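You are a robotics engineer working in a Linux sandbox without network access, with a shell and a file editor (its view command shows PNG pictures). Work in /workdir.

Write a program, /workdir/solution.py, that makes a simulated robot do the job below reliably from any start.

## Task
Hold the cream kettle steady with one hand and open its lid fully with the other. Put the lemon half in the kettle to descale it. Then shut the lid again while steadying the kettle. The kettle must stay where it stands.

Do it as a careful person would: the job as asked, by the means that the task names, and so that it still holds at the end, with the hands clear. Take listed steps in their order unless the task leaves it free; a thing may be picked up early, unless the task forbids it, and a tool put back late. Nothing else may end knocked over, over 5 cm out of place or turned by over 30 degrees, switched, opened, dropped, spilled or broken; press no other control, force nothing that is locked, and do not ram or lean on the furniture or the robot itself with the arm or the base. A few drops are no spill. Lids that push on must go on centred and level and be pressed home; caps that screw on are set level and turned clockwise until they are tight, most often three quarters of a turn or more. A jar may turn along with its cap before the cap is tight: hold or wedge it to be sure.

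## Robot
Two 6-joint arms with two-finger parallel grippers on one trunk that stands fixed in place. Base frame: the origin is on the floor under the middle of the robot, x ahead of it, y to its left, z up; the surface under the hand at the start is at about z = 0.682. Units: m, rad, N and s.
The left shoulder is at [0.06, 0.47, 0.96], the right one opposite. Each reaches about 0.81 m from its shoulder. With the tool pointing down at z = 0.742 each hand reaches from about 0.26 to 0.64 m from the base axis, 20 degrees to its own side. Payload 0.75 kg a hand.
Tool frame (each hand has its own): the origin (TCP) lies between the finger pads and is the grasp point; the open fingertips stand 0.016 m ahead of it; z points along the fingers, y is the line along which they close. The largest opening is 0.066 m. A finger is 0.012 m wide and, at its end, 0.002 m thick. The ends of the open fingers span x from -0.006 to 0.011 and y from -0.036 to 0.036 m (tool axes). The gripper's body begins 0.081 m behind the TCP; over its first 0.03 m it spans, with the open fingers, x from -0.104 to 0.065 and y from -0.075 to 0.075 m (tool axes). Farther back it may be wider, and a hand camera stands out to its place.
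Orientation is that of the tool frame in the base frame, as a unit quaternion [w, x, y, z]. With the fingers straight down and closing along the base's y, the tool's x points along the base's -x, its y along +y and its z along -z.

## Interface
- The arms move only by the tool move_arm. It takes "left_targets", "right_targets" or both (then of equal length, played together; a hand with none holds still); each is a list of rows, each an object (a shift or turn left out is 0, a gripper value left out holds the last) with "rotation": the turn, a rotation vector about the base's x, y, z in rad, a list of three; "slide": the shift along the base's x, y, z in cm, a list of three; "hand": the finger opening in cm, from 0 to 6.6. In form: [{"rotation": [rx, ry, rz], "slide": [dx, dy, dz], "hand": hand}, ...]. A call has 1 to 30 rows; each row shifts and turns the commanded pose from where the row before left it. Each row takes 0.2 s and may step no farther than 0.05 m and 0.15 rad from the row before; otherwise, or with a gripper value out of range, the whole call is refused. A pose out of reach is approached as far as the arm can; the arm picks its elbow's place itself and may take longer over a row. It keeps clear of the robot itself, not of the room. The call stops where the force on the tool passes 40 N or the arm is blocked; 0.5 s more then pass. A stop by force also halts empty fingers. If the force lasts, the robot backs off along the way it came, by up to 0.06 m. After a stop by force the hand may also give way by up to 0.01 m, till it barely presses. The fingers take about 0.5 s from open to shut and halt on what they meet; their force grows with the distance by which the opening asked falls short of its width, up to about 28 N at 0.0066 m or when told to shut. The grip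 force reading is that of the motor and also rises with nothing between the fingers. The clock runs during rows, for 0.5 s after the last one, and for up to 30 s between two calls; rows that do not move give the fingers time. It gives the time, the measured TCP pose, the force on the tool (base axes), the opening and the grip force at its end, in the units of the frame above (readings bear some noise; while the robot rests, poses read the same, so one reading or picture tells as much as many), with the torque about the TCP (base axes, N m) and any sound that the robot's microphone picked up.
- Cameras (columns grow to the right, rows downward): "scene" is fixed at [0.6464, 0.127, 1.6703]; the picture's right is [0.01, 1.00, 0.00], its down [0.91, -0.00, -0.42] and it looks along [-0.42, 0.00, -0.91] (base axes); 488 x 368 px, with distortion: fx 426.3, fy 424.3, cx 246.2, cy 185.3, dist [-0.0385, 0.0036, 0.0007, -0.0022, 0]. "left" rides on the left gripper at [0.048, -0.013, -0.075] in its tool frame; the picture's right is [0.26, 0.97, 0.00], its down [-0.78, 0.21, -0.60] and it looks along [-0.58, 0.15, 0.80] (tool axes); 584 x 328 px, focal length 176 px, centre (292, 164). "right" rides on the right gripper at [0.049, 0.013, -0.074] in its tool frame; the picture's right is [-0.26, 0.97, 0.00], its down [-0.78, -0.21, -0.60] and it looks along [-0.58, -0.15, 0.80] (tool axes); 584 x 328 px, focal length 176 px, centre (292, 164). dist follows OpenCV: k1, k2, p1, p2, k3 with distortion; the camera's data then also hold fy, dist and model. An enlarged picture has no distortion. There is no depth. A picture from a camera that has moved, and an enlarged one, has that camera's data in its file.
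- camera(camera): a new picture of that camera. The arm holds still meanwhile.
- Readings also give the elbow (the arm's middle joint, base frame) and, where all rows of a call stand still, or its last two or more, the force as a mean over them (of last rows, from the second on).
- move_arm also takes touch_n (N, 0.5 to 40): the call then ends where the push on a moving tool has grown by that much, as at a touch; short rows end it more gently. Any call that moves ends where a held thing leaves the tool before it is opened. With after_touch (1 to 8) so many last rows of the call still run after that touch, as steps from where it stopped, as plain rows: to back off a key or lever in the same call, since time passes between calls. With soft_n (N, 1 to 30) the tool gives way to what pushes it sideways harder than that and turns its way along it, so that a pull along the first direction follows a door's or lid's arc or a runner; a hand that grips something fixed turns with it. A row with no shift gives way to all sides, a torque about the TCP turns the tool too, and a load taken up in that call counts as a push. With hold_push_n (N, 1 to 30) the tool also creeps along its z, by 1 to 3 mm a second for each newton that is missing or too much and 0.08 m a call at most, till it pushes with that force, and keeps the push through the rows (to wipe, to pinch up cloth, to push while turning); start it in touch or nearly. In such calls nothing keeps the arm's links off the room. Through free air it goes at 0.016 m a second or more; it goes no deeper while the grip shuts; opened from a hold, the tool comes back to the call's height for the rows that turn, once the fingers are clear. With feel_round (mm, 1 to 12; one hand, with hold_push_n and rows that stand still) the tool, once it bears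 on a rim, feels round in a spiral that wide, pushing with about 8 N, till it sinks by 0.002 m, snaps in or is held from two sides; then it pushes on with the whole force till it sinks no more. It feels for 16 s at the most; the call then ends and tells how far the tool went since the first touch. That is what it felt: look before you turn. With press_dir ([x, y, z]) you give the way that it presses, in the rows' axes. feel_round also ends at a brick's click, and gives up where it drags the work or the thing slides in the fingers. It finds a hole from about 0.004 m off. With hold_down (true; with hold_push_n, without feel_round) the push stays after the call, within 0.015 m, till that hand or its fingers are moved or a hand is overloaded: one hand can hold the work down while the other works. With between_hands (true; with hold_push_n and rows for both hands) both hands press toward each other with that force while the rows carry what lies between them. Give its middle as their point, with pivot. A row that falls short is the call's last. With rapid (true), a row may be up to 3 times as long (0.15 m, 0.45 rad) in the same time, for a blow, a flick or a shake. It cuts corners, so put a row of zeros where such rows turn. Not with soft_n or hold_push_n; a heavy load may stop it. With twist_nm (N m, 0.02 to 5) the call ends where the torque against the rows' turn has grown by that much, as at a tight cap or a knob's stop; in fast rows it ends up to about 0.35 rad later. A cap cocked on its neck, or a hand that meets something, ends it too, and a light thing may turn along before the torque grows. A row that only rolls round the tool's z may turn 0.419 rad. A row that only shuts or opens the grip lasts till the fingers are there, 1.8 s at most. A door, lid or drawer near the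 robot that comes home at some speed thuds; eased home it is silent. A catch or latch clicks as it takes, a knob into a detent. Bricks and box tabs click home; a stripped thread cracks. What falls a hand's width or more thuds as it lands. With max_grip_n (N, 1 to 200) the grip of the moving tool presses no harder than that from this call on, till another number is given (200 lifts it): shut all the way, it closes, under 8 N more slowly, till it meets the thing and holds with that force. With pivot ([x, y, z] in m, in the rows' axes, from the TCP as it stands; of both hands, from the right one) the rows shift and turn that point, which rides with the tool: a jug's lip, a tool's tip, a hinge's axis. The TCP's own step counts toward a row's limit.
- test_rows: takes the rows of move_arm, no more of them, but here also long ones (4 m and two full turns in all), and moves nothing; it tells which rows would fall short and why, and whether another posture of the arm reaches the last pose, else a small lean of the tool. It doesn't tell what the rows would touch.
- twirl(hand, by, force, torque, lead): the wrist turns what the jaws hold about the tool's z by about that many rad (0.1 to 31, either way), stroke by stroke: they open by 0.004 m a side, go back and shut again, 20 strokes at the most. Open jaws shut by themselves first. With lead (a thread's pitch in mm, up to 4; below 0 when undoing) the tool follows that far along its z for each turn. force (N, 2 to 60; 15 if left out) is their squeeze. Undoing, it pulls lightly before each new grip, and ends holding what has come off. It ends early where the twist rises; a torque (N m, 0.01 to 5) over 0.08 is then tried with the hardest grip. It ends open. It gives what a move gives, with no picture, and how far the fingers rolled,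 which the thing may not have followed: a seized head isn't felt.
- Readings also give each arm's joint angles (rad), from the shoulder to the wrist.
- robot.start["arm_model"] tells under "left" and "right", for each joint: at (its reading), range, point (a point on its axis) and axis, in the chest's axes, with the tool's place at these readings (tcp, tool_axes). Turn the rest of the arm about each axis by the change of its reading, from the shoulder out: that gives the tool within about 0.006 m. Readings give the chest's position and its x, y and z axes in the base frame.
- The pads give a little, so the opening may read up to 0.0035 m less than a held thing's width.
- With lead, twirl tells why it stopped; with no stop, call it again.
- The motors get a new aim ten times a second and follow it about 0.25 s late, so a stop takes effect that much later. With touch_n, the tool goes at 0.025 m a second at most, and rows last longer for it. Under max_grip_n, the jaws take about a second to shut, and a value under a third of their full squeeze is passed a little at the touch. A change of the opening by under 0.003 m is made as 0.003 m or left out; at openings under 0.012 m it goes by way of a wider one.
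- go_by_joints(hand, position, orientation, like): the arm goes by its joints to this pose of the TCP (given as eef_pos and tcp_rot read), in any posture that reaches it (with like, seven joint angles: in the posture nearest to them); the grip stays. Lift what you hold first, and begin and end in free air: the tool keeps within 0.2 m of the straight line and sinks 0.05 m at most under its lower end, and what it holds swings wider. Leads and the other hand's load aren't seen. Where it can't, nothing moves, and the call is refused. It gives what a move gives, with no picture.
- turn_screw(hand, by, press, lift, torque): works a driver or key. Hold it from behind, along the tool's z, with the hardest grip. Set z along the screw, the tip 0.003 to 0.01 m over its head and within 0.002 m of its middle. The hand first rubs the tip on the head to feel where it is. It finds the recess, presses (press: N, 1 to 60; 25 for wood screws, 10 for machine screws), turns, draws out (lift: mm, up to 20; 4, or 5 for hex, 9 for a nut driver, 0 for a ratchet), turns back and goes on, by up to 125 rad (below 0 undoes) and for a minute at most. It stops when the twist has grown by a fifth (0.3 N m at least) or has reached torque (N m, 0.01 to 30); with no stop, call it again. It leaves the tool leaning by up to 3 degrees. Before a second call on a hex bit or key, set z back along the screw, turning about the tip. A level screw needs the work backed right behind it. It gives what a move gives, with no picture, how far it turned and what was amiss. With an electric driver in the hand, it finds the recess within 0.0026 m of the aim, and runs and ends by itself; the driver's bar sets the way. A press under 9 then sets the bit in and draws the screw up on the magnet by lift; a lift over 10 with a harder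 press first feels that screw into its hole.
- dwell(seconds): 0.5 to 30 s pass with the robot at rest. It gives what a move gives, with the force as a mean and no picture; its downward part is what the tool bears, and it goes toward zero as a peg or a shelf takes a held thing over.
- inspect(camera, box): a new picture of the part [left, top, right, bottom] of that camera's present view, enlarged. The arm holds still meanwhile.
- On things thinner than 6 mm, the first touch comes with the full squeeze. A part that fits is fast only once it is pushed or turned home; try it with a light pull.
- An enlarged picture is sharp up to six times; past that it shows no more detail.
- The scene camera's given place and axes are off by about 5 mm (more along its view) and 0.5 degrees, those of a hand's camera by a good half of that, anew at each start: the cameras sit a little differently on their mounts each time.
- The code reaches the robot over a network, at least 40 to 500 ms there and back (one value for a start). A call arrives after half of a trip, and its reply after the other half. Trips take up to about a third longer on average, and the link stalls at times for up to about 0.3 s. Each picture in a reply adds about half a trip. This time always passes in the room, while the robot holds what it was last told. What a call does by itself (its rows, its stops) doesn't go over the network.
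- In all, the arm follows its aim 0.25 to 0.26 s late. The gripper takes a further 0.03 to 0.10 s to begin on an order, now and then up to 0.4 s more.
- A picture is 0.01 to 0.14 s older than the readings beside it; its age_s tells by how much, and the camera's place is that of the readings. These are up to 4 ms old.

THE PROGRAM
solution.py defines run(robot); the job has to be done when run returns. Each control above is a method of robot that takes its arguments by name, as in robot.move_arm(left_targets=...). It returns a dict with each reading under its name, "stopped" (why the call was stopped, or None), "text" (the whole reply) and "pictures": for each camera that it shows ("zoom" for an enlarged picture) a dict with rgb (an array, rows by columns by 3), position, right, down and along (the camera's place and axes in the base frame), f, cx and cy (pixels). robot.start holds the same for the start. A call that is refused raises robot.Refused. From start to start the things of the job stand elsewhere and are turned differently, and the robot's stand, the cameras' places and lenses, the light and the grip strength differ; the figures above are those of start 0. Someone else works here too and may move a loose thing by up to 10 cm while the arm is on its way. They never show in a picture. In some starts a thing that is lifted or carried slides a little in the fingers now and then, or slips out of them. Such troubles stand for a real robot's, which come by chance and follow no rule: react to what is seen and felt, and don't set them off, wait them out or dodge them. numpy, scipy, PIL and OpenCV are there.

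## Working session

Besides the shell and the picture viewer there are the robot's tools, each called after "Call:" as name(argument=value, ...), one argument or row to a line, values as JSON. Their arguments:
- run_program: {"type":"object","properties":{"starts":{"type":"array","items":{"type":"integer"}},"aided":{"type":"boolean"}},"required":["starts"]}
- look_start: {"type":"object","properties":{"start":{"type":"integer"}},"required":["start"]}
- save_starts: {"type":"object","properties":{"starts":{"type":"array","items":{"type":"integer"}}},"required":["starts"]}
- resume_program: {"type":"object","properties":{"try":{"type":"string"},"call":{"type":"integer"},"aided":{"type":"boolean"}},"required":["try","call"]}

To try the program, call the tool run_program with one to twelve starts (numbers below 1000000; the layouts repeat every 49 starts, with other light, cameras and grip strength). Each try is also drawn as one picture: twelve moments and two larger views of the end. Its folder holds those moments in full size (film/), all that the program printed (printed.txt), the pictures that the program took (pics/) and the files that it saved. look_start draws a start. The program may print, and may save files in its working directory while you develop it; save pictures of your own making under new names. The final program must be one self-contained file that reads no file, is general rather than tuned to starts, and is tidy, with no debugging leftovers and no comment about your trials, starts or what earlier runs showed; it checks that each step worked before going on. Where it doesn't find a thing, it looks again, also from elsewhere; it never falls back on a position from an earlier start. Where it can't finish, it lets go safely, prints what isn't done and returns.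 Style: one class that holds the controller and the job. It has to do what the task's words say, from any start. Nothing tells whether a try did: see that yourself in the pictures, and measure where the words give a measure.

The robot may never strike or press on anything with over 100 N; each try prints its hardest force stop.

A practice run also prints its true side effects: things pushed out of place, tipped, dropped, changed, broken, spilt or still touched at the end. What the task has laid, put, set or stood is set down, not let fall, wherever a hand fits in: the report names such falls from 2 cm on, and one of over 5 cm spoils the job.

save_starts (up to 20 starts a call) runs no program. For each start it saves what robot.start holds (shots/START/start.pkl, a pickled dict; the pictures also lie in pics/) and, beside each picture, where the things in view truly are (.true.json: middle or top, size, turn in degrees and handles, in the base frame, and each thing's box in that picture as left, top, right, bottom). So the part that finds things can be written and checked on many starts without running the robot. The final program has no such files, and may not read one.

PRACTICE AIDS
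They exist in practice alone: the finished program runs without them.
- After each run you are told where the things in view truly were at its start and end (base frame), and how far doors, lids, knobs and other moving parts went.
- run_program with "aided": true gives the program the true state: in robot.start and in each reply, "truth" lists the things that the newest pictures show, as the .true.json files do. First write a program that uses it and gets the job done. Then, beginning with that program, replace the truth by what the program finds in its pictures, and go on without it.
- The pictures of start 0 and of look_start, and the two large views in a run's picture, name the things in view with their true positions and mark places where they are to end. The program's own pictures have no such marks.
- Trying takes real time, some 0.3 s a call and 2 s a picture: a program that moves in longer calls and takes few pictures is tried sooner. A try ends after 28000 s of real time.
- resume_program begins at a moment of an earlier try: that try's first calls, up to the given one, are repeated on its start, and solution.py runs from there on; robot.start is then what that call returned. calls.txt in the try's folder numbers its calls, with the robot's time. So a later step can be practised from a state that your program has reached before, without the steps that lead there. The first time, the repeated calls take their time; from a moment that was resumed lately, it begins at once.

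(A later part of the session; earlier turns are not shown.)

```bash
cd /workdir; cat src/c_vision.py
```

```text
# ---------------------------------------------------------------- outlines

# The estimated state: the kettle's x, y and yaw, the lid's angle, the lemon (see lemon_frame),
# the joints' reading errors and the cameras' mounts.
KETTLE, LID, LEMON = slice(0, 3), 3, slice(4, 9)
SLACK = {"left": slice(9, 15), "right": slice(15, 21)}
MOUNT = {"left": slice(21, 27), "right": slice(27, 33), "scene": slice(33, 39)}
SLACK_SPREAD = np.radians([1.0, 1.0, 1.0, 3.0, 3.0, 3.0])
STATE_SPREAD = np.r_[np.full(9, 1e-4), SLACK_SPREAD, SLACK_SPREAD,
                     np.tile(np.repeat([0.0025, 0.004], 3), 2), np.repeat([0.006, 0.008], 3)]

# Kinds of edge, by how much it counts that the outside is brighter, darker or less yellow.
DARK, CREAM, BRIGHT, EITHER, YELLOW = np.array(
    [[1.0, 0.3, 0.0], [0.7, 1.0, 1.0], [0.0, 1.0, 0.0], [1.0, 1.0, 0.0], [0.0, 0.0, 0.9]])
ON_KETTLE, ON_LID, ON_LEMON, ON_TOOL = range(4)
NOTHING = SimpleNamespace(score=0.0, lid_score=0.0, merit=0.0, count=0)  # a fit that failed

# The edges of the right hand's fingers as its camera sees them, y counted from the pad.
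FINGER_EDGES = np.array([[[0.0179, -0.02, -0.028], [0.0094, -0.003, 0.0125]],
                         [[-0.001, 0.0, 0.0109], [-0.0112, 0.0, -0.0389]],
                         [[0.0094, 0.003, 0.0125], [0.0179, 0.02, -0.028]],
                         [[-0.0063, 0.0, -0.0443], [-0.0018, 0.0, 0.0021]]])


def rings(radii, heights, count=48):
    angles = np.linspace(0.0, 2 * np.pi, count, endpoint=False)
    return np.vstack([np.c_[radius * np.cos(angles), radius * np.sin(angles), np.full(count, height)]
                      for radius, height in zip(radii, heights)])


QUARTER = np.linspace(0.0, np.pi / 2, 7)
BODY_CLOUD = rings(BODY_RADII, BODY_HEIGHTS)
RIM_CLOUD = rings([RIM_RADIUS] * 2, [BODY_HEIGHTS[-1], RIM_TOP])
LID_CLOUD = np.maximum(rings(LID_RADIUS * np.array([1.0, 1.0, 0.94, 0.75, 0.4]),
                             [0.197, 0.199, 0.2015, 0.2038, 0.206]), [LID_FRONT, -1.0, 0.0])
PLUG_CLOUD = np.maximum(rings([0.052], [LID_BOTTOM]), [LID_FRONT + 0.004, -1.0, 0.0])
KNOB_CLOUD = KNOB + rings(KNOB_RADIUS - 0.004 * (1 - np.sin(2 * QUARTER)), 0.004 * np.cos(2 * QUARTER), 24)
LEMON_CLOUD = rings(LEMON_RADIUS * np.cos(QUARTER), LEMON_RADIUS * np.sin(QUARTER), 32)
FLESH_EDGE = rings([0.0228], [-0.0007])
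SPOUT_ANGLES = np.linspace(-0.9, 0.9, 25)
SPOUT_RADII = RIM_RADIUS + 0.0209 * np.exp(-np.abs(SPOUT_ANGLES / 0.3027) ** 1.9)
SPOUT_EDGE = np.c_[-SPOUT_RADII * np.cos(SPOUT_ANGLES), SPOUT_RADII * np.sin(SPOUT_ANGLES), np.full(25, 0.1945)]


def edge(points, tangents, kind, carrier, keep=slice(None)):
    """Outline samples as rows of point, tangent (clockwise in the picture), kind and carrier."""
    return np.c_[points, unit(tangents), np.tile(np.r_[kind, carrier], (len(points), 1))][keep]


def silhouette(cloud, eye, spacing):
    """Points and tangents along the outline of a convex cloud as seen from the eye."""
    along = unit(cloud.mean(0) - eye)
    right = unit(np.cross(along, [0.6, 0.48, 0.64]))
    rays = cloud - eye
    flat = np.c_[rays @ right, rays @ np.cross(along, right)] / np.maximum(rays @ along, 1e-3)[:, None]
    corners = cv2.convexHull(1000 * flat.astype(np.float32), returnPoints=False)[:, 0]
    loop = cloud[np.r_[corners, corners[0]]]
    points = resample(loop, int(np.linalg.norm(np.diff(loop, axis=0), axis=1).sum() / spacing) + 2)[:-1]
    return points, np.roll(points, -1, 0) - np.roll(points, 1, 0)


def behind_kettle(points, eye, lid):
    """Which of these points, in kettle axes, the body or the lid hides from the eye."""
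    steps = np.r_[np.arange(0.002, 0.03, 0.004), np.arange(0.03, 0.26, 0.008)]
    steps = np.minimum(steps, np.linalg.norm(eye - points, axis=1)[:, None])
    probes = points[:, None] + unit(eye - points)[:, None] * steps[..., None]
    height, shut = probes[..., 2], swung(probes, -lid)
    wall = np.interp(height, BODY_HEIGHTS, BODY_RADII) - 0.0025
    in_body = (np.hypot(probes[..., 0], probes[..., 1]) < wall) & (height < RIM_TOP - 0.002)
    in_lid = ((np.hypot(shut[..., 0], shut[..., 1]) < LID_RADIUS - 0.002) & (shut[..., 0] > LID_FRONT + 0.002)
              & (shut[..., 2] > 0.194) & (shut[..., 2] < 0.203))
    return (in_body | in_lid).any(1)


def kettle_outline(state, view):
    eye, lid = in_kettle_axes(state, eye_of(state, view)), state[LID]
    body, tangents = silhouette(BODY_CLOUD, eye, 0.006)
    foot = body[:, 2] < BODY_HEIGHTS[0] + 0.001
    parts = [edge(body, tangents, BRIGHT, ON_KETTLE, foot),
             edge(body, tangents, CREAM, ON_KETTLE, ~foot & (body[:, 2] < 0.175))]
    rim, tangents = silhouette(RIM_CLOUD, eye, 0.005)
    shown = (rim[:, 0] > -0.025) & ((rim[:, 2] < BODY_HEIGHTS[-1] + 0.001) | (lid > 0.3))
    parts += [edge(rim, tangents, EITHER, ON_KETTLE, shown),
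              edge(SPOUT_EDGE, np.gradient(SPOUT_EDGE, axis=0), EITHER, ON_KETTLE)]
    for sense in (1, -1):
        outward = unit(np.cross(sense * HANDLE_TANGENTS, HANDLE - eye))
        parts.append(edge(HANDLE + HANDLE_RADIUS * outward, sense * HANDLE_TANGENTS, DARK, ON_KETTLE))
    cloud = np.vstack([LID_CLOUD, PLUG_CLOUD]) if lid > 0.3 else LID_CLOUD
    brim, tangents = silhouette(cloud, swung(eye, -lid), 0.005)
    parts += [edge(brim, tangents, DARK, ON_LID, (brim[:, 0] > LID_FRONT + 0.002) | (lid > 0.3)),
              edge(*silhouette(KNOB_CLOUD, swung(eye, -lid), 0.003), EITHER, ON_LID)]
    outline = np.vstack(parts)
    points = np.where(outline[:, 9:] == ON_LID, swung(outline[:, :3], lid), outline[:, :3])
    return outline[~behind_kettle(points, eye, lid)]


def lemon_outline(state, view):
    eye, (place, turn) = eye_of(state, view), lemon_frame(state[LEMON])
    seen_from = (eye - place) @ turn
    resolved = view.picture["f"] / np.linalg.norm(seen_from) > 750
    flesh_shown = np.full(len(FLESH_EDGE), resolved and unit(seen_from)[2] < -0.3)
    outline = np.vstack([edge(*silhouette(LEMON_CLOUD, seen_from, 0.003), YELLOW, ON_LEMON),
                         edge(FLESH_EDGE, np.cross(FLESH_EDGE, Z), YELLOW, ON_LEMON, flesh_shown)])
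    points = in_kettle_axes(state, outline[:, :3] @ turn.T + place)
    return outline[~behind_kettle(points, in_kettle_axes(state, eye), state[LID])]


def finger_outline(state, view):
    mirror = -SIDE[view.camera]
    ends = (FINGER_EDGES + np.array([-1, -1, 1, 1])[:, None, None] * view.gap / 2 * Y) * [1.0, mirror, 1.0]
    return np.vstack([edge(np.linspace(start, end, 14), np.tile(mirror * (end - start), (14, 1)), DARK, ON_TOOL)
                      for start, end in ends])


# ---------------------------------------------------------------- pictures

def camera_error(state, view):
    """The turn and shift that take the camera from where it is reported to where it is."""
    mount, given = state[MOUNT[view.camera]], np.asarray(view.picture["position"])
    turn = Rotation.from_rotvec(mount[3:]).as_matrix()
    if view.camera == "scene":
        return turn, given + mount[:3] - turn @ given
    (read_at, true_at), (read, true) = forward(
        view.camera, np.array([view.joints, view.joints + state[SLACK[view.camera]]]))[:2]
    turn = true @ turn @ read.T
    return turn, true_at + true @ (read.T @ (given - read_at) + mount[:3]) - turn @ given


def eye_of(state, view):
    turn, shift = camera_error(state, view)
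    return turn @ view.picture["position"] + shift


def placed(state, view, points, carriers):
    """Outline points in the base frame."""
    if carriers[0] == ON_TOOL:
        position, turn = forward(view.camera, view.joints + state[SLACK[view.camera]])[:2]
        return points @ turn.T + position
    if carriers[0] == ON_LEMON:
        place, turn = lemon_frame(state[LEMON])
        return points @ turn.T + place
    points = np.where(carriers[:, None] == ON_LID, swung(points, state[LID]), points)
    return points @ spin(2, state[2]).T + [state[0], state[1], COUNTER]


def camera_axes(picture):
    return np.array([picture["right"], picture["down"], picture["along"]], float)


def pixels(state, view, points):
    """Where points of the base frame appear in the picture."""
    picture = view.picture
    turn, shift = camera_error(state, view)
    local = ((points - shift) @ turn - picture["position"]) @ camera_axes(picture).T
    x, y = np.moveaxis(local[..., :2] / np.maximum(local[..., 2:], 1e-4), -1, 0)
    k1, k2, p1, p2, k3 = picture.get("dist", np.zeros(5))
    square = np.minimum(x * x + y * y, 1.0)
    gain = 1 + square * (k1 + square * (k2 + square * k3))
    x, y = x * gain + 2 * p1 * x * y + p2 * (square + 2 * x * x), y * gain + 2 * p2 * x * y + p1 * (square + 2 * y * y)
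    return np.stack([picture["cx"] + picture["f"] * x, picture["cy"] + picture.get("fy", picture["f"]) * y], -1)


def sample(image, spots):
    spots = (np.clip(spots, -10.0, 1e4) - 0.5).astype(np.float32)
    return cv2.remap(image, spots[..., 0], spots[..., 1], cv2.INTER_LINEAR, borderValue=0)


def channels(view, blur):
    """Brightness and yellowness on a logarithmic scale."""
    logs = np.log(cv2.GaussianBlur(view.picture["rgb"].astype(np.float32), (0, 0), blur) + 12)
    return np.dstack([logs.mean(2), 1.5 * (logs[..., :2].mean(2) - logs[..., 2])])


def gradients(view, blur):
    image = channels(view, blur) * np.float32(np.sqrt(blur) / 8)
    return np.dstack([cv2.Sobel(image, cv2.CV_32F, 1, 0), cv2.Sobel(image, cv2.CV_32F, 0, 1)])


def edge_strength(slopes, spots, normals, kinds):
    """How much the picture looks like the expected edge; one row of spots for each normal."""
    slope = sample(slopes, spots)
    right, down = normals[:, None, :1], normals[:, None, 1:]
    outward = slope[..., :2] * right + slope[..., 2:] * down
    oblique = 1.5 * np.abs(slope[..., :2] * down - slope[..., 2:] * right)
    brighter, darker, paler = kinds.T[..., None]
    light = np.maximum(brighter * outward[..., 0], -darker * outward[..., 0]) - oblique[..., 0]
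    return np.maximum(light, 0.0) + paler * np.maximum(-outward[..., 1] - oblique[..., 1], 0.0)


def certainty(strength):
    return (strength / (strength + 0.03)) ** 2


def visible_outline(state, view, model):
    """The samples of a model's outline that the picture shows, their pixels and their normals."""
    outline = model(state, view)
    if len(outline) == 0:
        return outline, np.zeros((0, 2)), np.zeros((0, 2))
    points = placed(state, view, outline[:, :3], outline[:, 9])
    spots = pixels(state, view, points)
    ahead = pixels(state, view, placed(state, view, outline[:, :3] + 1e-4 * outline[:, 3:6], outline[:, 9]))
    shown = ((spots > 4) & (spots < np.array(view.picture["rgb"].shape[1::-1]) - 4)).all(1)
    if model is not finger_outline:
        eye = eye_of(state, view)
        centres, radii = view.obstacles(state)
        rays, reach = unit(points - eye), np.linalg.norm(points - eye, axis=1)
        along = np.clip(rays @ (centres - eye).T, 0.0, reach[:, None])
        missed = np.linalg.norm(eye + along[..., None] * rays[:, None] - centres, axis=2)
        shown &= (missed > radii + 0.003).all(1)
    return outline[shown], spots[shown], unit(ahead - spots)[shown, ::-1] * [1.0, -1.0]


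def pixel_slopes(state, view, outline, directions):
    """How the outline's pixels move along each of these directions of the state."""
    def spots(moved):
        return pixels(moved, view, placed(moved, view, outline[:, :3], outline[:, 9]))
    here = spots(state)
    return np.stack([spots(state + 1e-3 * direction) - here for direction in directions.T], -1) / 1e-3


def nearest_edges(slopes, spots, normals, kinds, spread):
    """For each sample, the offset along its normal to the likeliest edge, and that edge's weight."""
    offsets = np.arange(-np.ceil(2.5 * spread) - 1, np.ceil(2.5 * spread) + 1.1, 0.5)
    strength = edge_strength(slopes, spots[:, None] + normals[:, None] * offsets[:, None], normals, kinds)
    before, here, after = strength[:, :-2], strength[:, 1:-1], strength[:, 2:]
    weights = certainty(here) * ((here >= before) & (here > after)) * np.exp(-0.5 * (offsets[1:-1] / spread) ** 2)
    between = 0.25 * (before - after) / np.minimum(before - 2 * here + after, -1e-9)
    best = np.arange(len(spots)), weights.argmax(1)
    return (offsets[1:-1] + np.clip(between, -0.3, 0.3))[best], weights[best]


def refine(mean, root, view, model, slopes, step, spreads):
    """Pull the outline onto the picture's edges; the state is mean + root @ step."""
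    for index, spread in enumerate(spreads):
        state = mean + root @ step
        outline, spots, normals = visible_outline(state, view, model)
        if len(outline) < 16:
            return NOTHING
        moves = pixel_slopes(state, view, outline, root)
        design, first = (moves * normals[..., None]).sum(1), step
        for _ in range(3):
            offsets, weights = nearest_edges(slopes, spots + moves @ (step - first), normals, outline[:, 6:9], spread)
            trust = weights * min(1.0, 40 / (weights.sum() + 1e-9)) / (spreads[-1] * spread)
            information = design.T @ (design * trust[:, None]) + np.eye(len(step))
            step = step + np.linalg.solve(information, design.T @ (trust * offsets) - step)
    on_lid = outline[:, 9] == ON_LID
    return SimpleNamespace(mean=mean + root @ step, cov=root @ np.linalg.solve(information, root.T),
                           score=weights.mean(), count=len(weights), surprise=step @ step,
                           lid_score=weights[on_lid].sum() / max(on_lid.sum(), 20),
                           merit=weights.mean() * np.exp(-0.004 * step @ step))


def fit(mean, cov, view, model):
    """The state that best lays a model's outline on the picture, with its covariance and a score."""
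    outline, spots, normals = visible_outline(mean, view, model)
    if len(outline) < 16:
        return NOTHING
    root = np.linalg.cholesky(cov)
    moves = pixel_slopes(mean, view, outline, root)
    sizes, modes = np.linalg.svd((moves * normals[..., None]).sum(1), full_matrices=False)[1:]
    blur = np.clip(sizes[0] / np.sqrt(len(outline)) / 4, 1.0, 4.0)
    guesses = np.random.default_rng(0).normal(size=(4000, 6)) * 1.3
    guesses = (guesses * (sizes[:6] > blur * np.sqrt(len(outline)) / 2)) @ modes[:6]
    shifted = spots[:, None] + np.swapaxes(moves @ guesses.T, 1, 2)
    merits = certainty(edge_strength(gradients(view, blur), shifted, normals, outline[:, 6:9])).mean(0)
    merits *= np.exp(-0.01 * (guesses ** 2).sum(1))
    slopes, fits = gradients(view, 1.0), []
    while len(fits) < 4 and merits.max() > 0:
        best = merits.argmax()
        fits.append(refine(mean, root, view, model, slopes, guesses[best], (2 * blur, 1 + blur, 1.6, 1.2)))
        merits[np.abs(shifted - shifted[:, best, None]).mean((0, 2)) < 2 * blur] = 0.0
    return max(fits, key=lambda found: found.merit, default=NOTHING)


def loosened(mean, cov, part, value, spread):
    """The belief with one part of the state replaced by a rough guess."""
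    mean, cov = mean.copy(), cov.copy()
    mean[part] = value
    indices = np.atleast_1d(np.arange(len(mean))[part])
    cov[indices], cov[:, indices] = 0.0, 0.0
    cov[indices, indices] = np.square(spread)
    return mean, cov


def peaks(values, places, count, apart):
    """The places of the highest values, each at least this far from those before it."""
    values, found = values.copy(), []
    while len(found) < count and values.max(initial=0.0) > 0:
        found.append(places[values.argmax()])
        values[np.linalg.norm(places - found[-1], axis=1) < apart] = 0.0
    return found


COUNTER_GRID = np.stack(grid(np.arange(0.2, 0.72, 0.005), np.arange(-0.45, 0.45, 0.005)), 1)


def ring_spots(mean, view, radius, height):
    """The pixels of a level circle round each place of the counter's grid, one row for each angle."""
    ring = rings([radius], [COUNTER + height], 20)
    return pixels(mean, view, ring[:, None] + np.pad(COUNTER_GRID, ((0, 0), (0, 1))))


def search_kettle(mean, cov, view):
    """Find the kettle anywhere on the counter: first a dark disc at its height, then the yaw."""
    light = channels(view, 1.5)[..., 0]
    inside, outside = (ring_spots(mean, view, radius, HINGE[2]) for radius in (0.047, 0.068))
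    contrast = np.clip(sample(light, outside) - sample(light, inside), -0.3, 0.6).mean(0)
    contrast *= (sample(light, inside) > 0).mean(0) > 0.7
    slopes, guesses = gradients(view, 2.0), []
    nudges = np.stack(grid([-3.0, 0.0, 3.0], [-3.0, 0.0, 3.0]), 1)
    for place in peaks(contrast, COUNTER_GRID, 6, 0.03) + [mean[:2]]:
        for yaw in around(10):
            guess = np.r_[place, yaw, mean[3:]]
            outline, spots, normals = visible_outline(guess, view, kettle_outline)
            if len(outline) > 60:
                strength = edge_strength(slopes, spots[:, None] + nudges, normals, outline[:, 6:9])
                guesses.append((certainty(strength).mean(0).max(), *guess[KETTLE]))
    guesses = np.array(guesses).reshape(-1, 4)
    fits = [fit(*loosened(mean, cov, KETTLE, guess, [0.008, 0.008, 0.15]), view, kettle_outline)
            for guess in peaks(guesses[:, 0], guesses[:, 1:], 4, 0.3)]
    return max(fits, key=lambda found: found.merit, default=NOTHING)


def search_lemon(mean, cov, view):
    """Find the lemon anywhere on the free counter as a yellow spot of its size; its cut side is paler than its peel."""
    yellow = channels(view, 1.0)[..., 1]
    inside, outside = (sample(yellow, ring_spots(mean, view, radius, 0.016)) for radius in (0.012, 0.038))
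    contrast = np.percentile(inside, 30, axis=0) - np.maximum(np.percentile(outside, 70, axis=0), 0.0)
    contrast *= room_distance(np.insert(COUNTER_GRID, 2, COUNTER + LEMON_RADIUS, axis=1)) > 0
    best = contrast.argmax()
    if contrast[best] < 0.35:
        return NOTHING
    spot = (contrast > 0.6 * contrast[best]) & (np.linalg.norm(COUNTER_GRID - COUNTER_GRID[best], axis=1) < 0.03)
    pale = np.median(inside[:, spot]) - np.median(outside[:, spot]) < 1.15

    def fitted(lean, spread):
        guess = np.r_[COUNTER_GRID[spot].mean(0), lean]
        return fit(*loosened(mean, cov, LEMON, guess, [0.008, 0.008, spread, spread, 1e-4]), view, lemon_outline)

    on_face = NOTHING if pale else fitted([0.0, 0.0, 0.0], 1e-4)
    if on_face.score > 0.55:
        return on_face
    on_peel = max((fitted(lean, 0.15) for lean in np.r_[[Z], rings([0.45], [1.0], 6)]), key=lambda found: found.merit)
    return on_peel if 0.75 * on_peel.merit > on_face.merit else on_face


def counter_corner(mean, view):
    """The x of the counter's front edge and the y of its right one: the innermost long, straight lines."""
    image, corner = channels(view, 0.8), []
    for order, across, along in ((1, np.arange(0.2, 0.345, 0.002), np.arange(-0.17, 0.33, 0.004)),
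                                 (-1, np.arange(-0.37, -0.17, 0.002), np.arange(0.34, 0.6, 0.004))):
        strip = np.stack(np.meshgrid(across, along, indexing="ij")[::order], -1)
        strip = sample(image, pixels(mean, view, np.insert(strip, 2, COUNTER, axis=-1)))
        steps = np.linalg.norm(strip[4:] - strip[:-4], axis=-1) * (strip[4:, :, 0] * strip[:-4, :, 0] > 0)
        strength = np.median(steps, axis=1)
        lines = across[2:-2][strength > max(0.7 * strength.max(), 0.08)]
        corner.append(lines.max() if len(lines) else across[-1])
    return np.array(corner)
```

```bash
cd /workdir; sed -n 1,360p src/d_job.py
```

```text
# ---------------------------------------------------------------- the job

PARK, LOOKOUT = ({hand: inverse(hand, np.array([x, y * SIDE[hand], 1.1]), spin(1, np.pi - 0.29), 1) for hand in HANDS}
                 for x, y in ((0.3, 0.45), (0.26, 0.11)))
DRIFT = np.array([0.002, 0.003, 0.003, 0.005, 0.005, 0.005])  # of the joints' errors between two looks
ROW_SHARES = np.array([12.5, 12.5, 12.5, 12.5, 12.5, 7.5])  # rows for each joint's turn by a radian
LONGEST_SWING = np.array([0.6, 0.6, 0.6, 0.9, 0.6, 1.6])  # of each joint in one move by the joints
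SPOUT_GRIP_N, LEMON_GRIP_N, FULL_GRIP_N = 8.0, 10.0, 200.0  # the spout slips out of a hard grip


def mirrored(hand, joints):
    """The left arm counts its rolling joints the other way round."""
    return joints * np.where([True, False, False, True, False, True], -SIDE[hand], 1.0)


def believable(found, wariness=0.8):
    """The more of an outline a picture shows, the less it can match by chance."""
    return found.count >= 24 and found.score > 0.22 + wariness / np.sqrt(found.count) and found.surprise < 60


class KettleJob:
    """The controller of both arms, the estimate of the scene, and the steps of the job."""

    def __init__(self, robot):
        self.robot = robot
        self.mean, self.cov = np.zeros(len(STATE_SPREAD)), np.diag(STATE_SPREAD ** 2)
        self.joints, self.gap, self.force = {}, {}, {}
        self.clicks = 0  # heard since the lid's catch was last freed
        self.read(robot.start)
        self.aim = dict(self.joints)  # the commanded joints
        self.gripped_at = {}  # the joints at which each hand closed on what it holds
        self.near = set()  # the hands that are within the standoff of a thing
        self.carrier = self.carried_from = None  # the hand that has the lemon, and its joints at the pick
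        self.left_over_mouth = False  # whether the lemon last left the fingers above the open kettle
        self.failed = []  # the plans whose grip a hand could not get to
        self.plan = self.overview = None

    # ------------------------------------------------------------ moving

    def read(self, reply):
        for hand in HANDS:
            self.joints[hand] = mirrored(hand, np.delete(reply[hand + "_joint angles"], 2))
            self.gap[hand] = reply[hand + "_finger_gap"]
            self.force[hand] = np.linalg.norm(reply[hand + "_ft_force"])
        self.clicks += sum(line.startswith("heard") and "click" in line for line in reply["text"].splitlines())
        stopped = reply["stopped"]
        if stopped:
            self.forget_aims()
        if stopped and "left the tool" in stopped:
            self.lose_hold("left" if "(left" in stopped else "right")
        return stopped

    def forget_aims(self):
        """After a stop the robot commands both arms to where they are."""
        self.aim = {hand: joints + lag(hand, joints)[0] for hand, joints in self.joints.items()}

    def stopped_late(self):
        """Close to its force limit the robot may still stop once the call has ended."""
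        if max(self.force.values()) < 36.0:
            return False
        if not self.read(self.robot.dwell(seconds=1.0)) and max(self.force.values()) > 28.0:
            return False
        self.forget_aims()
        return True

    def lose_hold(self, hand):
        self.gripped_at.pop(hand, None)
        if hand == self.carrier:
            self.release_lemon(DROP_GAP)
        raise RuntimeError("the %s hand lost its hold" % hand)

    def posture(self, hand):
        return self.joints[hand] + self.mean[SLACK[hand]]

    def tool(self, hand):
        return forward(hand, self.posture(hand))[:2]

    def balls(self, hand):
        return arm_balls(hand, self.posture(hand), self.gap[hand])

    def at_kettle(self, pose):
        return to_base(self.mean[KETTLE], *pose)

    def strain(self, hand):
        """How far something holds the tool back, beyond what weight and friction explain."""
        joints = self.joints[hand]
        sag, play = lag(hand, joints)
        lead = self.aim[hand] - joints - sag
        return jacobian(hand, joints) @ (lead - np.clip(lead, -play, play))

    def drive(self, hand, goals, pace):
        """Command the joints through these readings, ahead by their lag; tells whether the arm was stopped."""
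        aims, here = [self.aim[hand]], self.joints[hand]
        for goal in goals:
            (sag, play), step = lag(hand, goal), goal - here
            moving = np.abs(step) > 0.0015
            aim = goal + sag + np.where(moving, np.sign(step) * play, np.clip(aims[-1] - goal - sag, -play, play))
            start = np.clip(aims[-1], *np.sort([aim - step * moving, aim], axis=0))
            here = np.where(moving, goal, here)
            for first, last, stride in ((aims[-1], start, 0.03), (start, aim, pace)):
                length = np.linalg.norm(np.subtract(*forward(hand, np.array([first, last]))[0]))
                count = max(length / stride, np.abs(last - first) @ ROW_SHARES)
                aims += list(np.linspace(first, last, int(count + (0.5 if last is start else 1.0)) + 1)[1:])
        self.aim[hand] = aims[-1]
        positions, turns = forward(hand, np.array(aims))[:2]
        rows = [{"slide": (100 * slide).tolist(), "rotation": turn_between(before, after).tolist()}
                for slide, before, after in zip(np.diff(positions, axis=0), turns, turns[1:])]
        for first in range(0, len(rows), 30):
            if self.read(self.robot.move_arm(**{hand + "_targets": rows[first:first + 30]})) or self.stopped_late():
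                return True
        return False

    def readings_for(self, hand, position, turn):
        """The joint readings that truly bring the tool to these poses in the present posture."""
        here = self.posture(hand)
        joints = inverse(hand, position, turn, np.sign(here[4]))
        if np.isnan(joints).any():
            raise RuntimeError("the %s hand cannot reach that far" % hand)
        return self.joints[hand] + (joints - here + np.pi) % (2 * np.pi) - np.pi

    def follow(self, hand, position, turn, pace=0.008):
        """Lead the tool through these poses; where it touches something, the soft joints give way."""
        self.drive_through(hand, self.readings_for(hand, position, turn).reshape(-1, 6), pace)

    def drive_through(self, hand, goals, pace):
        for _ in range(6):
            if not self.drive(hand, goals, pace):
                return
            if not self.stretched(hand):
                break
            goals = goals[min(np.abs(goals - self.joints[hand]).sum(1).argmin() + 1, len(goals) - 1):]
        raise RuntimeError("the %s arm was stopped" % hand)

    def stretched(self, hand):
        """Near full reach the joints' friction makes up most of the force reading that stops a move."""
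        return np.linalg.norm(forward(hand, self.joints[hand])[3] - SHOULDER[hand]) > 0.5

    def move(self, hand, position, turn, within=0.01, pace=0.015):
        """Go straight to a pose and correct what is left over, unless something is in the way."""
        start, start_turn = self.tool(hand)
        shares = np.linspace(0.0, 1.0, int(np.linalg.norm(position - start) / 0.03) + 2)[1:, None]
        turns = Rotation.from_rotvec(shares * turn_between(start_turn, turn)).as_matrix() @ start_turn
        self.follow(hand, start + shares * (position - start), turns, pace)
        for _ in range(3):
            miss = position - self.tool(hand)[0]
            if np.linalg.norm(miss) < within or np.linalg.norm(self.strain(hand)) > 0.004:
                break
            step = np.linalg.solve(jacobian(hand, self.posture(hand))[:, :3], miss)
            self.drive(hand, [self.joints[hand] + np.pad(np.clip(step, -0.03, 0.03), (0, 3))], pace)
        if np.linalg.norm(position - self.tool(hand)[0]) > within + 0.008:
            raise RuntimeError("the %s hand did not get to its place" % hand)

    def lean(self, hand, force):
        """Push on what the hand grips with this force, given in kettle axes.

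        Should the thing yield, the arm would spring sideways too, so half of that is taken up beforehand.
        """
        rest = self.gripped_at[hand]
        moves = spin(2, -self.mean[2]) @ jacobian(hand, rest)
        sideways = moves[1] / STIFFNESS @ moves.T
        force = force - 0.5 * Y * (sideways @ force) / sideways[1]
        return self.drive(hand, [rest + force @ moves / STIFFNESS], 0.004)

    def ease(self, hand):
        """Stop pushing, and leave the arm where it is."""
        self.drive(hand, [self.joints[hand]], 0.004)

    def set_gap(self, hand, gap, grip_n=FULL_GRIP_N):
        self.read(self.robot.move_arm(**{hand + "_targets": [{"hand": 100 * gap}]}, max_grip_n=grip_n))

    def grip(self, hand, thing, least, most, grip_n=FULL_GRIP_N):
        self.set_gap(hand, 0.0, grip_n)
        if not least < self.gap[hand] < most:
            raise RuntimeError("the %s hand missed the %s" % (hand, thing))
        self.gripped_at[hand] = self.joints[hand]

    def routes(self, hand, target):
        """Ways through two raised postures to the target that keep clear of everything, best first."""
        start = self.posture(hand)
        lift, fold, turn = grid([0.0, 0.2, 0.45], [0.0, 0.7], SIDE[hand] * np.array([0.0, 0.35, -0.2]))
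        detours = np.pad(np.c_[turn, -lift, fold * lift], ((0, 0), (0, 3)))
        vias = [np.vstack([end + detours, np.r_[PARK[hand][:3], end[3:]]]) for end in (start, target)]
        routes = np.array([[start, first, second, target] for first in vias[0] for second in vias[1]])
        legs = np.diff(routes, axis=1)
        samples = routes[:, :3, None] + np.linspace(0.0, 1.0, 12)[:, None] * legs[:, :, None]
        balls = arm_balls(hand, samples, self.gap[hand])
        room = np.minimum(clearance(balls, self.mean[KETTLE], self.mean[LID]),
                          room_between(balls, self.balls(OTHER[hand])))
        room = (room - LEMON_RADIUS * (BALLS < 2) * (hand == self.carrier)).min(-1)
        lengths = np.linalg.norm(legs * [3.0, 3.0, 2.0, 1.0, 1.0, 0.5], axis=-1)
        cost = (lengths * (1 + shortfall(room, 0.06, 0.012).mean(-1))).sum(1)
        needed = min(0.015, room[0, 0, 0] - 0.003, room[0, -1, -1] - 0.003)
        clear = (room.min((1, 2)) > needed) & (limit_room(routes[:, 1:3]).min(1) > -0.15)
        return [routes[k] for k in np.argsort(cost) if clear[k]]

    def swing_to(self, hand, joints):
        """One short move by the joints to these readings."""
        sag, play = lag(hand, joints)
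        aim = np.clip(joints + sag + np.sign(joints - self.joints[hand]) * play, JOINT_LOW + 0.02, JOINT_HIGH - 0.02)
        position, turn = forward(hand, aim)[:2]
        quaternion, like = np.roll(Rotation.from_matrix(turn).as_quat(), 1), np.insert(mirrored(hand, aim), 2, 0.0)
        if self.read(self.robot.go_by_joints(hand=hand, position=position.tolist(),
                                             orientation=quaternion.tolist(), like=like.tolist())):
            raise RuntimeError("the %s arm was stopped on its way" % hand)
        self.aim[hand] = aim

    def travel(self, hand, target):
        """Go round the kettle and the other arm to a posture."""
        for choice, stride in enumerate((1.0, 0.5, 0.7, 0.35)):
            routes = self.routes(hand, target)
            if not routes:
                break
            route = routes[min(4 * (choice // 2), len(routes) - 1)] - self.mean[SLACK[hand]]
            if hand == self.carrier:
                return self.drive_through(hand, resample(route, 13)[1:], 0.025)
            try:
                for start, end in zip(route, route[1:]):
                    count = int(np.ceil((np.abs(end - start) / LONGEST_SWING).max() / stride - 0.01))
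                    for joints in np.linspace(start, end, count + 1)[1:]:
                        self.swing_to(hand, joints)
                return
            except self.robot.Refused:
                continue
        raise RuntimeError("no free way for the %s arm" % hand)

    def back_off(self, hand, distance=STANDOFF):
        if hand in self.near:
            self.move(hand, *backed(*self.tool(hand), distance))
            self.near.discard(hand)

    def let_go(self, hand):
        """Give up what the hand holds without a jolt, and draw the hand back."""
        if hand == self.carrier:
            self.put_back(hand)
        if hand in self.gripped_at:
            self.drive(hand, [self.gripped_at.pop(hand)], 0.004)
        if self.gap[hand] < HANDLE_GAP - 0.004:
            self.set_gap(hand, HANDLE_GAP)
        self.back_off(hand)

    def park(self, hand):
        self.let_go(hand)
        if np.abs(self.posture(hand) - PARK[hand]).max() > 0.2:
            self.travel(hand, PARK[hand])

    # ------------------------------------------------------------ seeing

    def view(self, camera, picture=None):
        """A picture together with the arms' readings and the balls that may hide things in it."""
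        joints, gaps, carrier = dict(self.joints), dict(self.gap), self.carrier

        def obstacles(state):
            centres, radii = [], []
            for hand in HANDS:
                posture = joints[hand] + state[SLACK[hand]]
                shown = BALLS < (2 * len(FINGER_BALLS) if hand == camera else len(BALLS))
                centres.append(arm_balls(hand, posture, gaps[hand])[shown])
                radii.append(BALL_RADII[shown])
                if hand == carrier:
                    centres.append([forward(hand, posture)[0]])
                    radii.append([LEMON_RADIUS + 0.004])
            return np.concatenate(centres), np.concatenate(radii)

        picture = picture or self.robot.camera(camera=camera)["pictures"][camera]
        return SimpleNamespace(camera=camera, picture=picture, joints=joints.get(camera), gap=gaps.get(camera),
                               obstacles=obstacles)

    def close_view(self, point, radius):
        """An enlarged scene picture of the space round a point."""
        whole = SimpleNamespace(camera="scene", picture=self.robot.start["pictures"]["scene"])
        spots = pixels(self.mean, whole, point + radius * np.vstack([np.eye(3), -np.eye(3)]))
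        size = np.array(whole.picture["rgb"].shape[1::-1])
        low = np.clip(spots.min(0), 0, size - 40)
        box = np.r_[low, np.clip(spots.max(0), low + 40, size)].astype(int).tolist()
        return self.view("scene", self.robot.inspect(camera="scene", box=box)["pictures"]["zoom"])

    def doubt(self, part, spread):
        indices = np.arange(len(self.mean))[part]
        self.cov[indices, indices] += np.square(spread)

    def adopt(self, found):
        if believable(found):
            self.mean, self.cov = found.mean, (found.cov + found.cov.T) / 2
        return believable(found)

    def assume_lid(self, angle, spread=0.005):
        self.mean, self.cov = loosened(self.mean, self.cov, LID, angle, spread)

    def look(self, hand, model=kettle_outline):
        """Correct the estimate from a picture of this hand's camera; tells whether the thing is there."""
        view = self.view(hand)
        self.doubt(SLACK[hand], DRIFT)
        if model is lemon_outline:
            self.doubt(LEMON, [0.002, 0.002] + [0.15 * cut_side_up(self.mean[LEMON])] * 2 + [0.0])
            return (self.adopt(fit(self.mean, self.cov, view, model))
                    or self.adopt(search_lemon(self.mean, self.cov, view)))
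        if self.adopt(fit(self.mean, self.cov, view, model)):
            return True
        self.doubt(SLACK[hand], 4 * DRIFT)
        self.doubt(KETTLE, [0.005, 0.005, 0.05])
        return self.adopt(fit(self.mean, self.cov, view, model))

    def kettle_view(self):
        return self.close_view(self.at_kettle((np.array([0.02, 0.0, 0.17]), np.eye(3)))[0], 0.19)

    def lid_is_open(self):
        """The mouth is as dark as the lid, so a lid that is down has to match far better than an upright one."""
        view = self.kettle_view()
        self.doubt(KETTLE, [0.001, 0.001, 0.015])
        upright, down = (fit(*loosened(self.mean, self.cov, LID, angle, 0.02), view, kettle_outline)
                         for angle in (OPEN, min(self.mean[LID], AJAR)))
        is_open = upright.lid_score > max(0.17, 0.46 * down.lid_score)
        if not self.adopt(upright if is_open else down):
            raise RuntimeError("the lid cannot be seen")
        if is_open:
            self.assume_lid(OPEN)
        return is_open

    def lid_angle(self, hand, guess, spread):
        """Measure the lid's angle with this hand's camera."""
        self.assume_lid(guess, spread)
        self.look(hand)
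        return self.mean[LID]

    def search(self, finder):
        """Look for a thing all over the counter; failing that, again with the arms aside, then from each hand."""
        if self.adopt(finder(self.mean, self.cov, self.view("scene"))):
            return True
        self.clear()
        if self.adopt(finder(self.mean, self.cov, self.view("scene"))):
            return True
        return any(self.search_from(hand, finder) for hand in HANDS)

    def search_from(self, hand, finder):
        self.set_gap(hand, WIDE)
        self.travel(hand, LOOKOUT[hand])
        self.doubt(SLACK[hand], DRIFT)
        found = finder(self.mean, self.cov, self.view(hand))
        self.park(hand)
        return believable(found, 3.0) and self.adopt(found)

    def hands_in_leaving_order(self):
        return sorted(HANDS, key=lambda hand: self.plan is not None and hand == self.plan.hold.hand)

    def approach(self, plan, pose, gap, distances, model=kettle_outline):
        """Go to a grip's standoff and close in on `pose`, looking before each step; tells whether the thing stayed."""
        hand, planned = plan.hand, pose()[0]
        self.back_off(hand)
        standoff = inverse(hand, *backed(*pose(), STANDOFF), np.sign(plan.joints[0, 4]))
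        fits = np.abs(standoff - plan.joints[0]).max() < 0.6
        if gap is not None and abs(gap - self.gap[hand]) > 0.002:
            self.set_gap(hand, gap)
        try:
            self.travel(hand, standoff if fits else plan.joints[0])
        except RuntimeError:
            self.failed.append(plan)
            raise
        for step, distance in enumerate(distances):
            seen = self.look(hand, model) or (step > 0 and model is kettle_outline and self.gripped_at)
            if not seen or np.linalg.norm(pose()[0] - planned) > 0.03:
```

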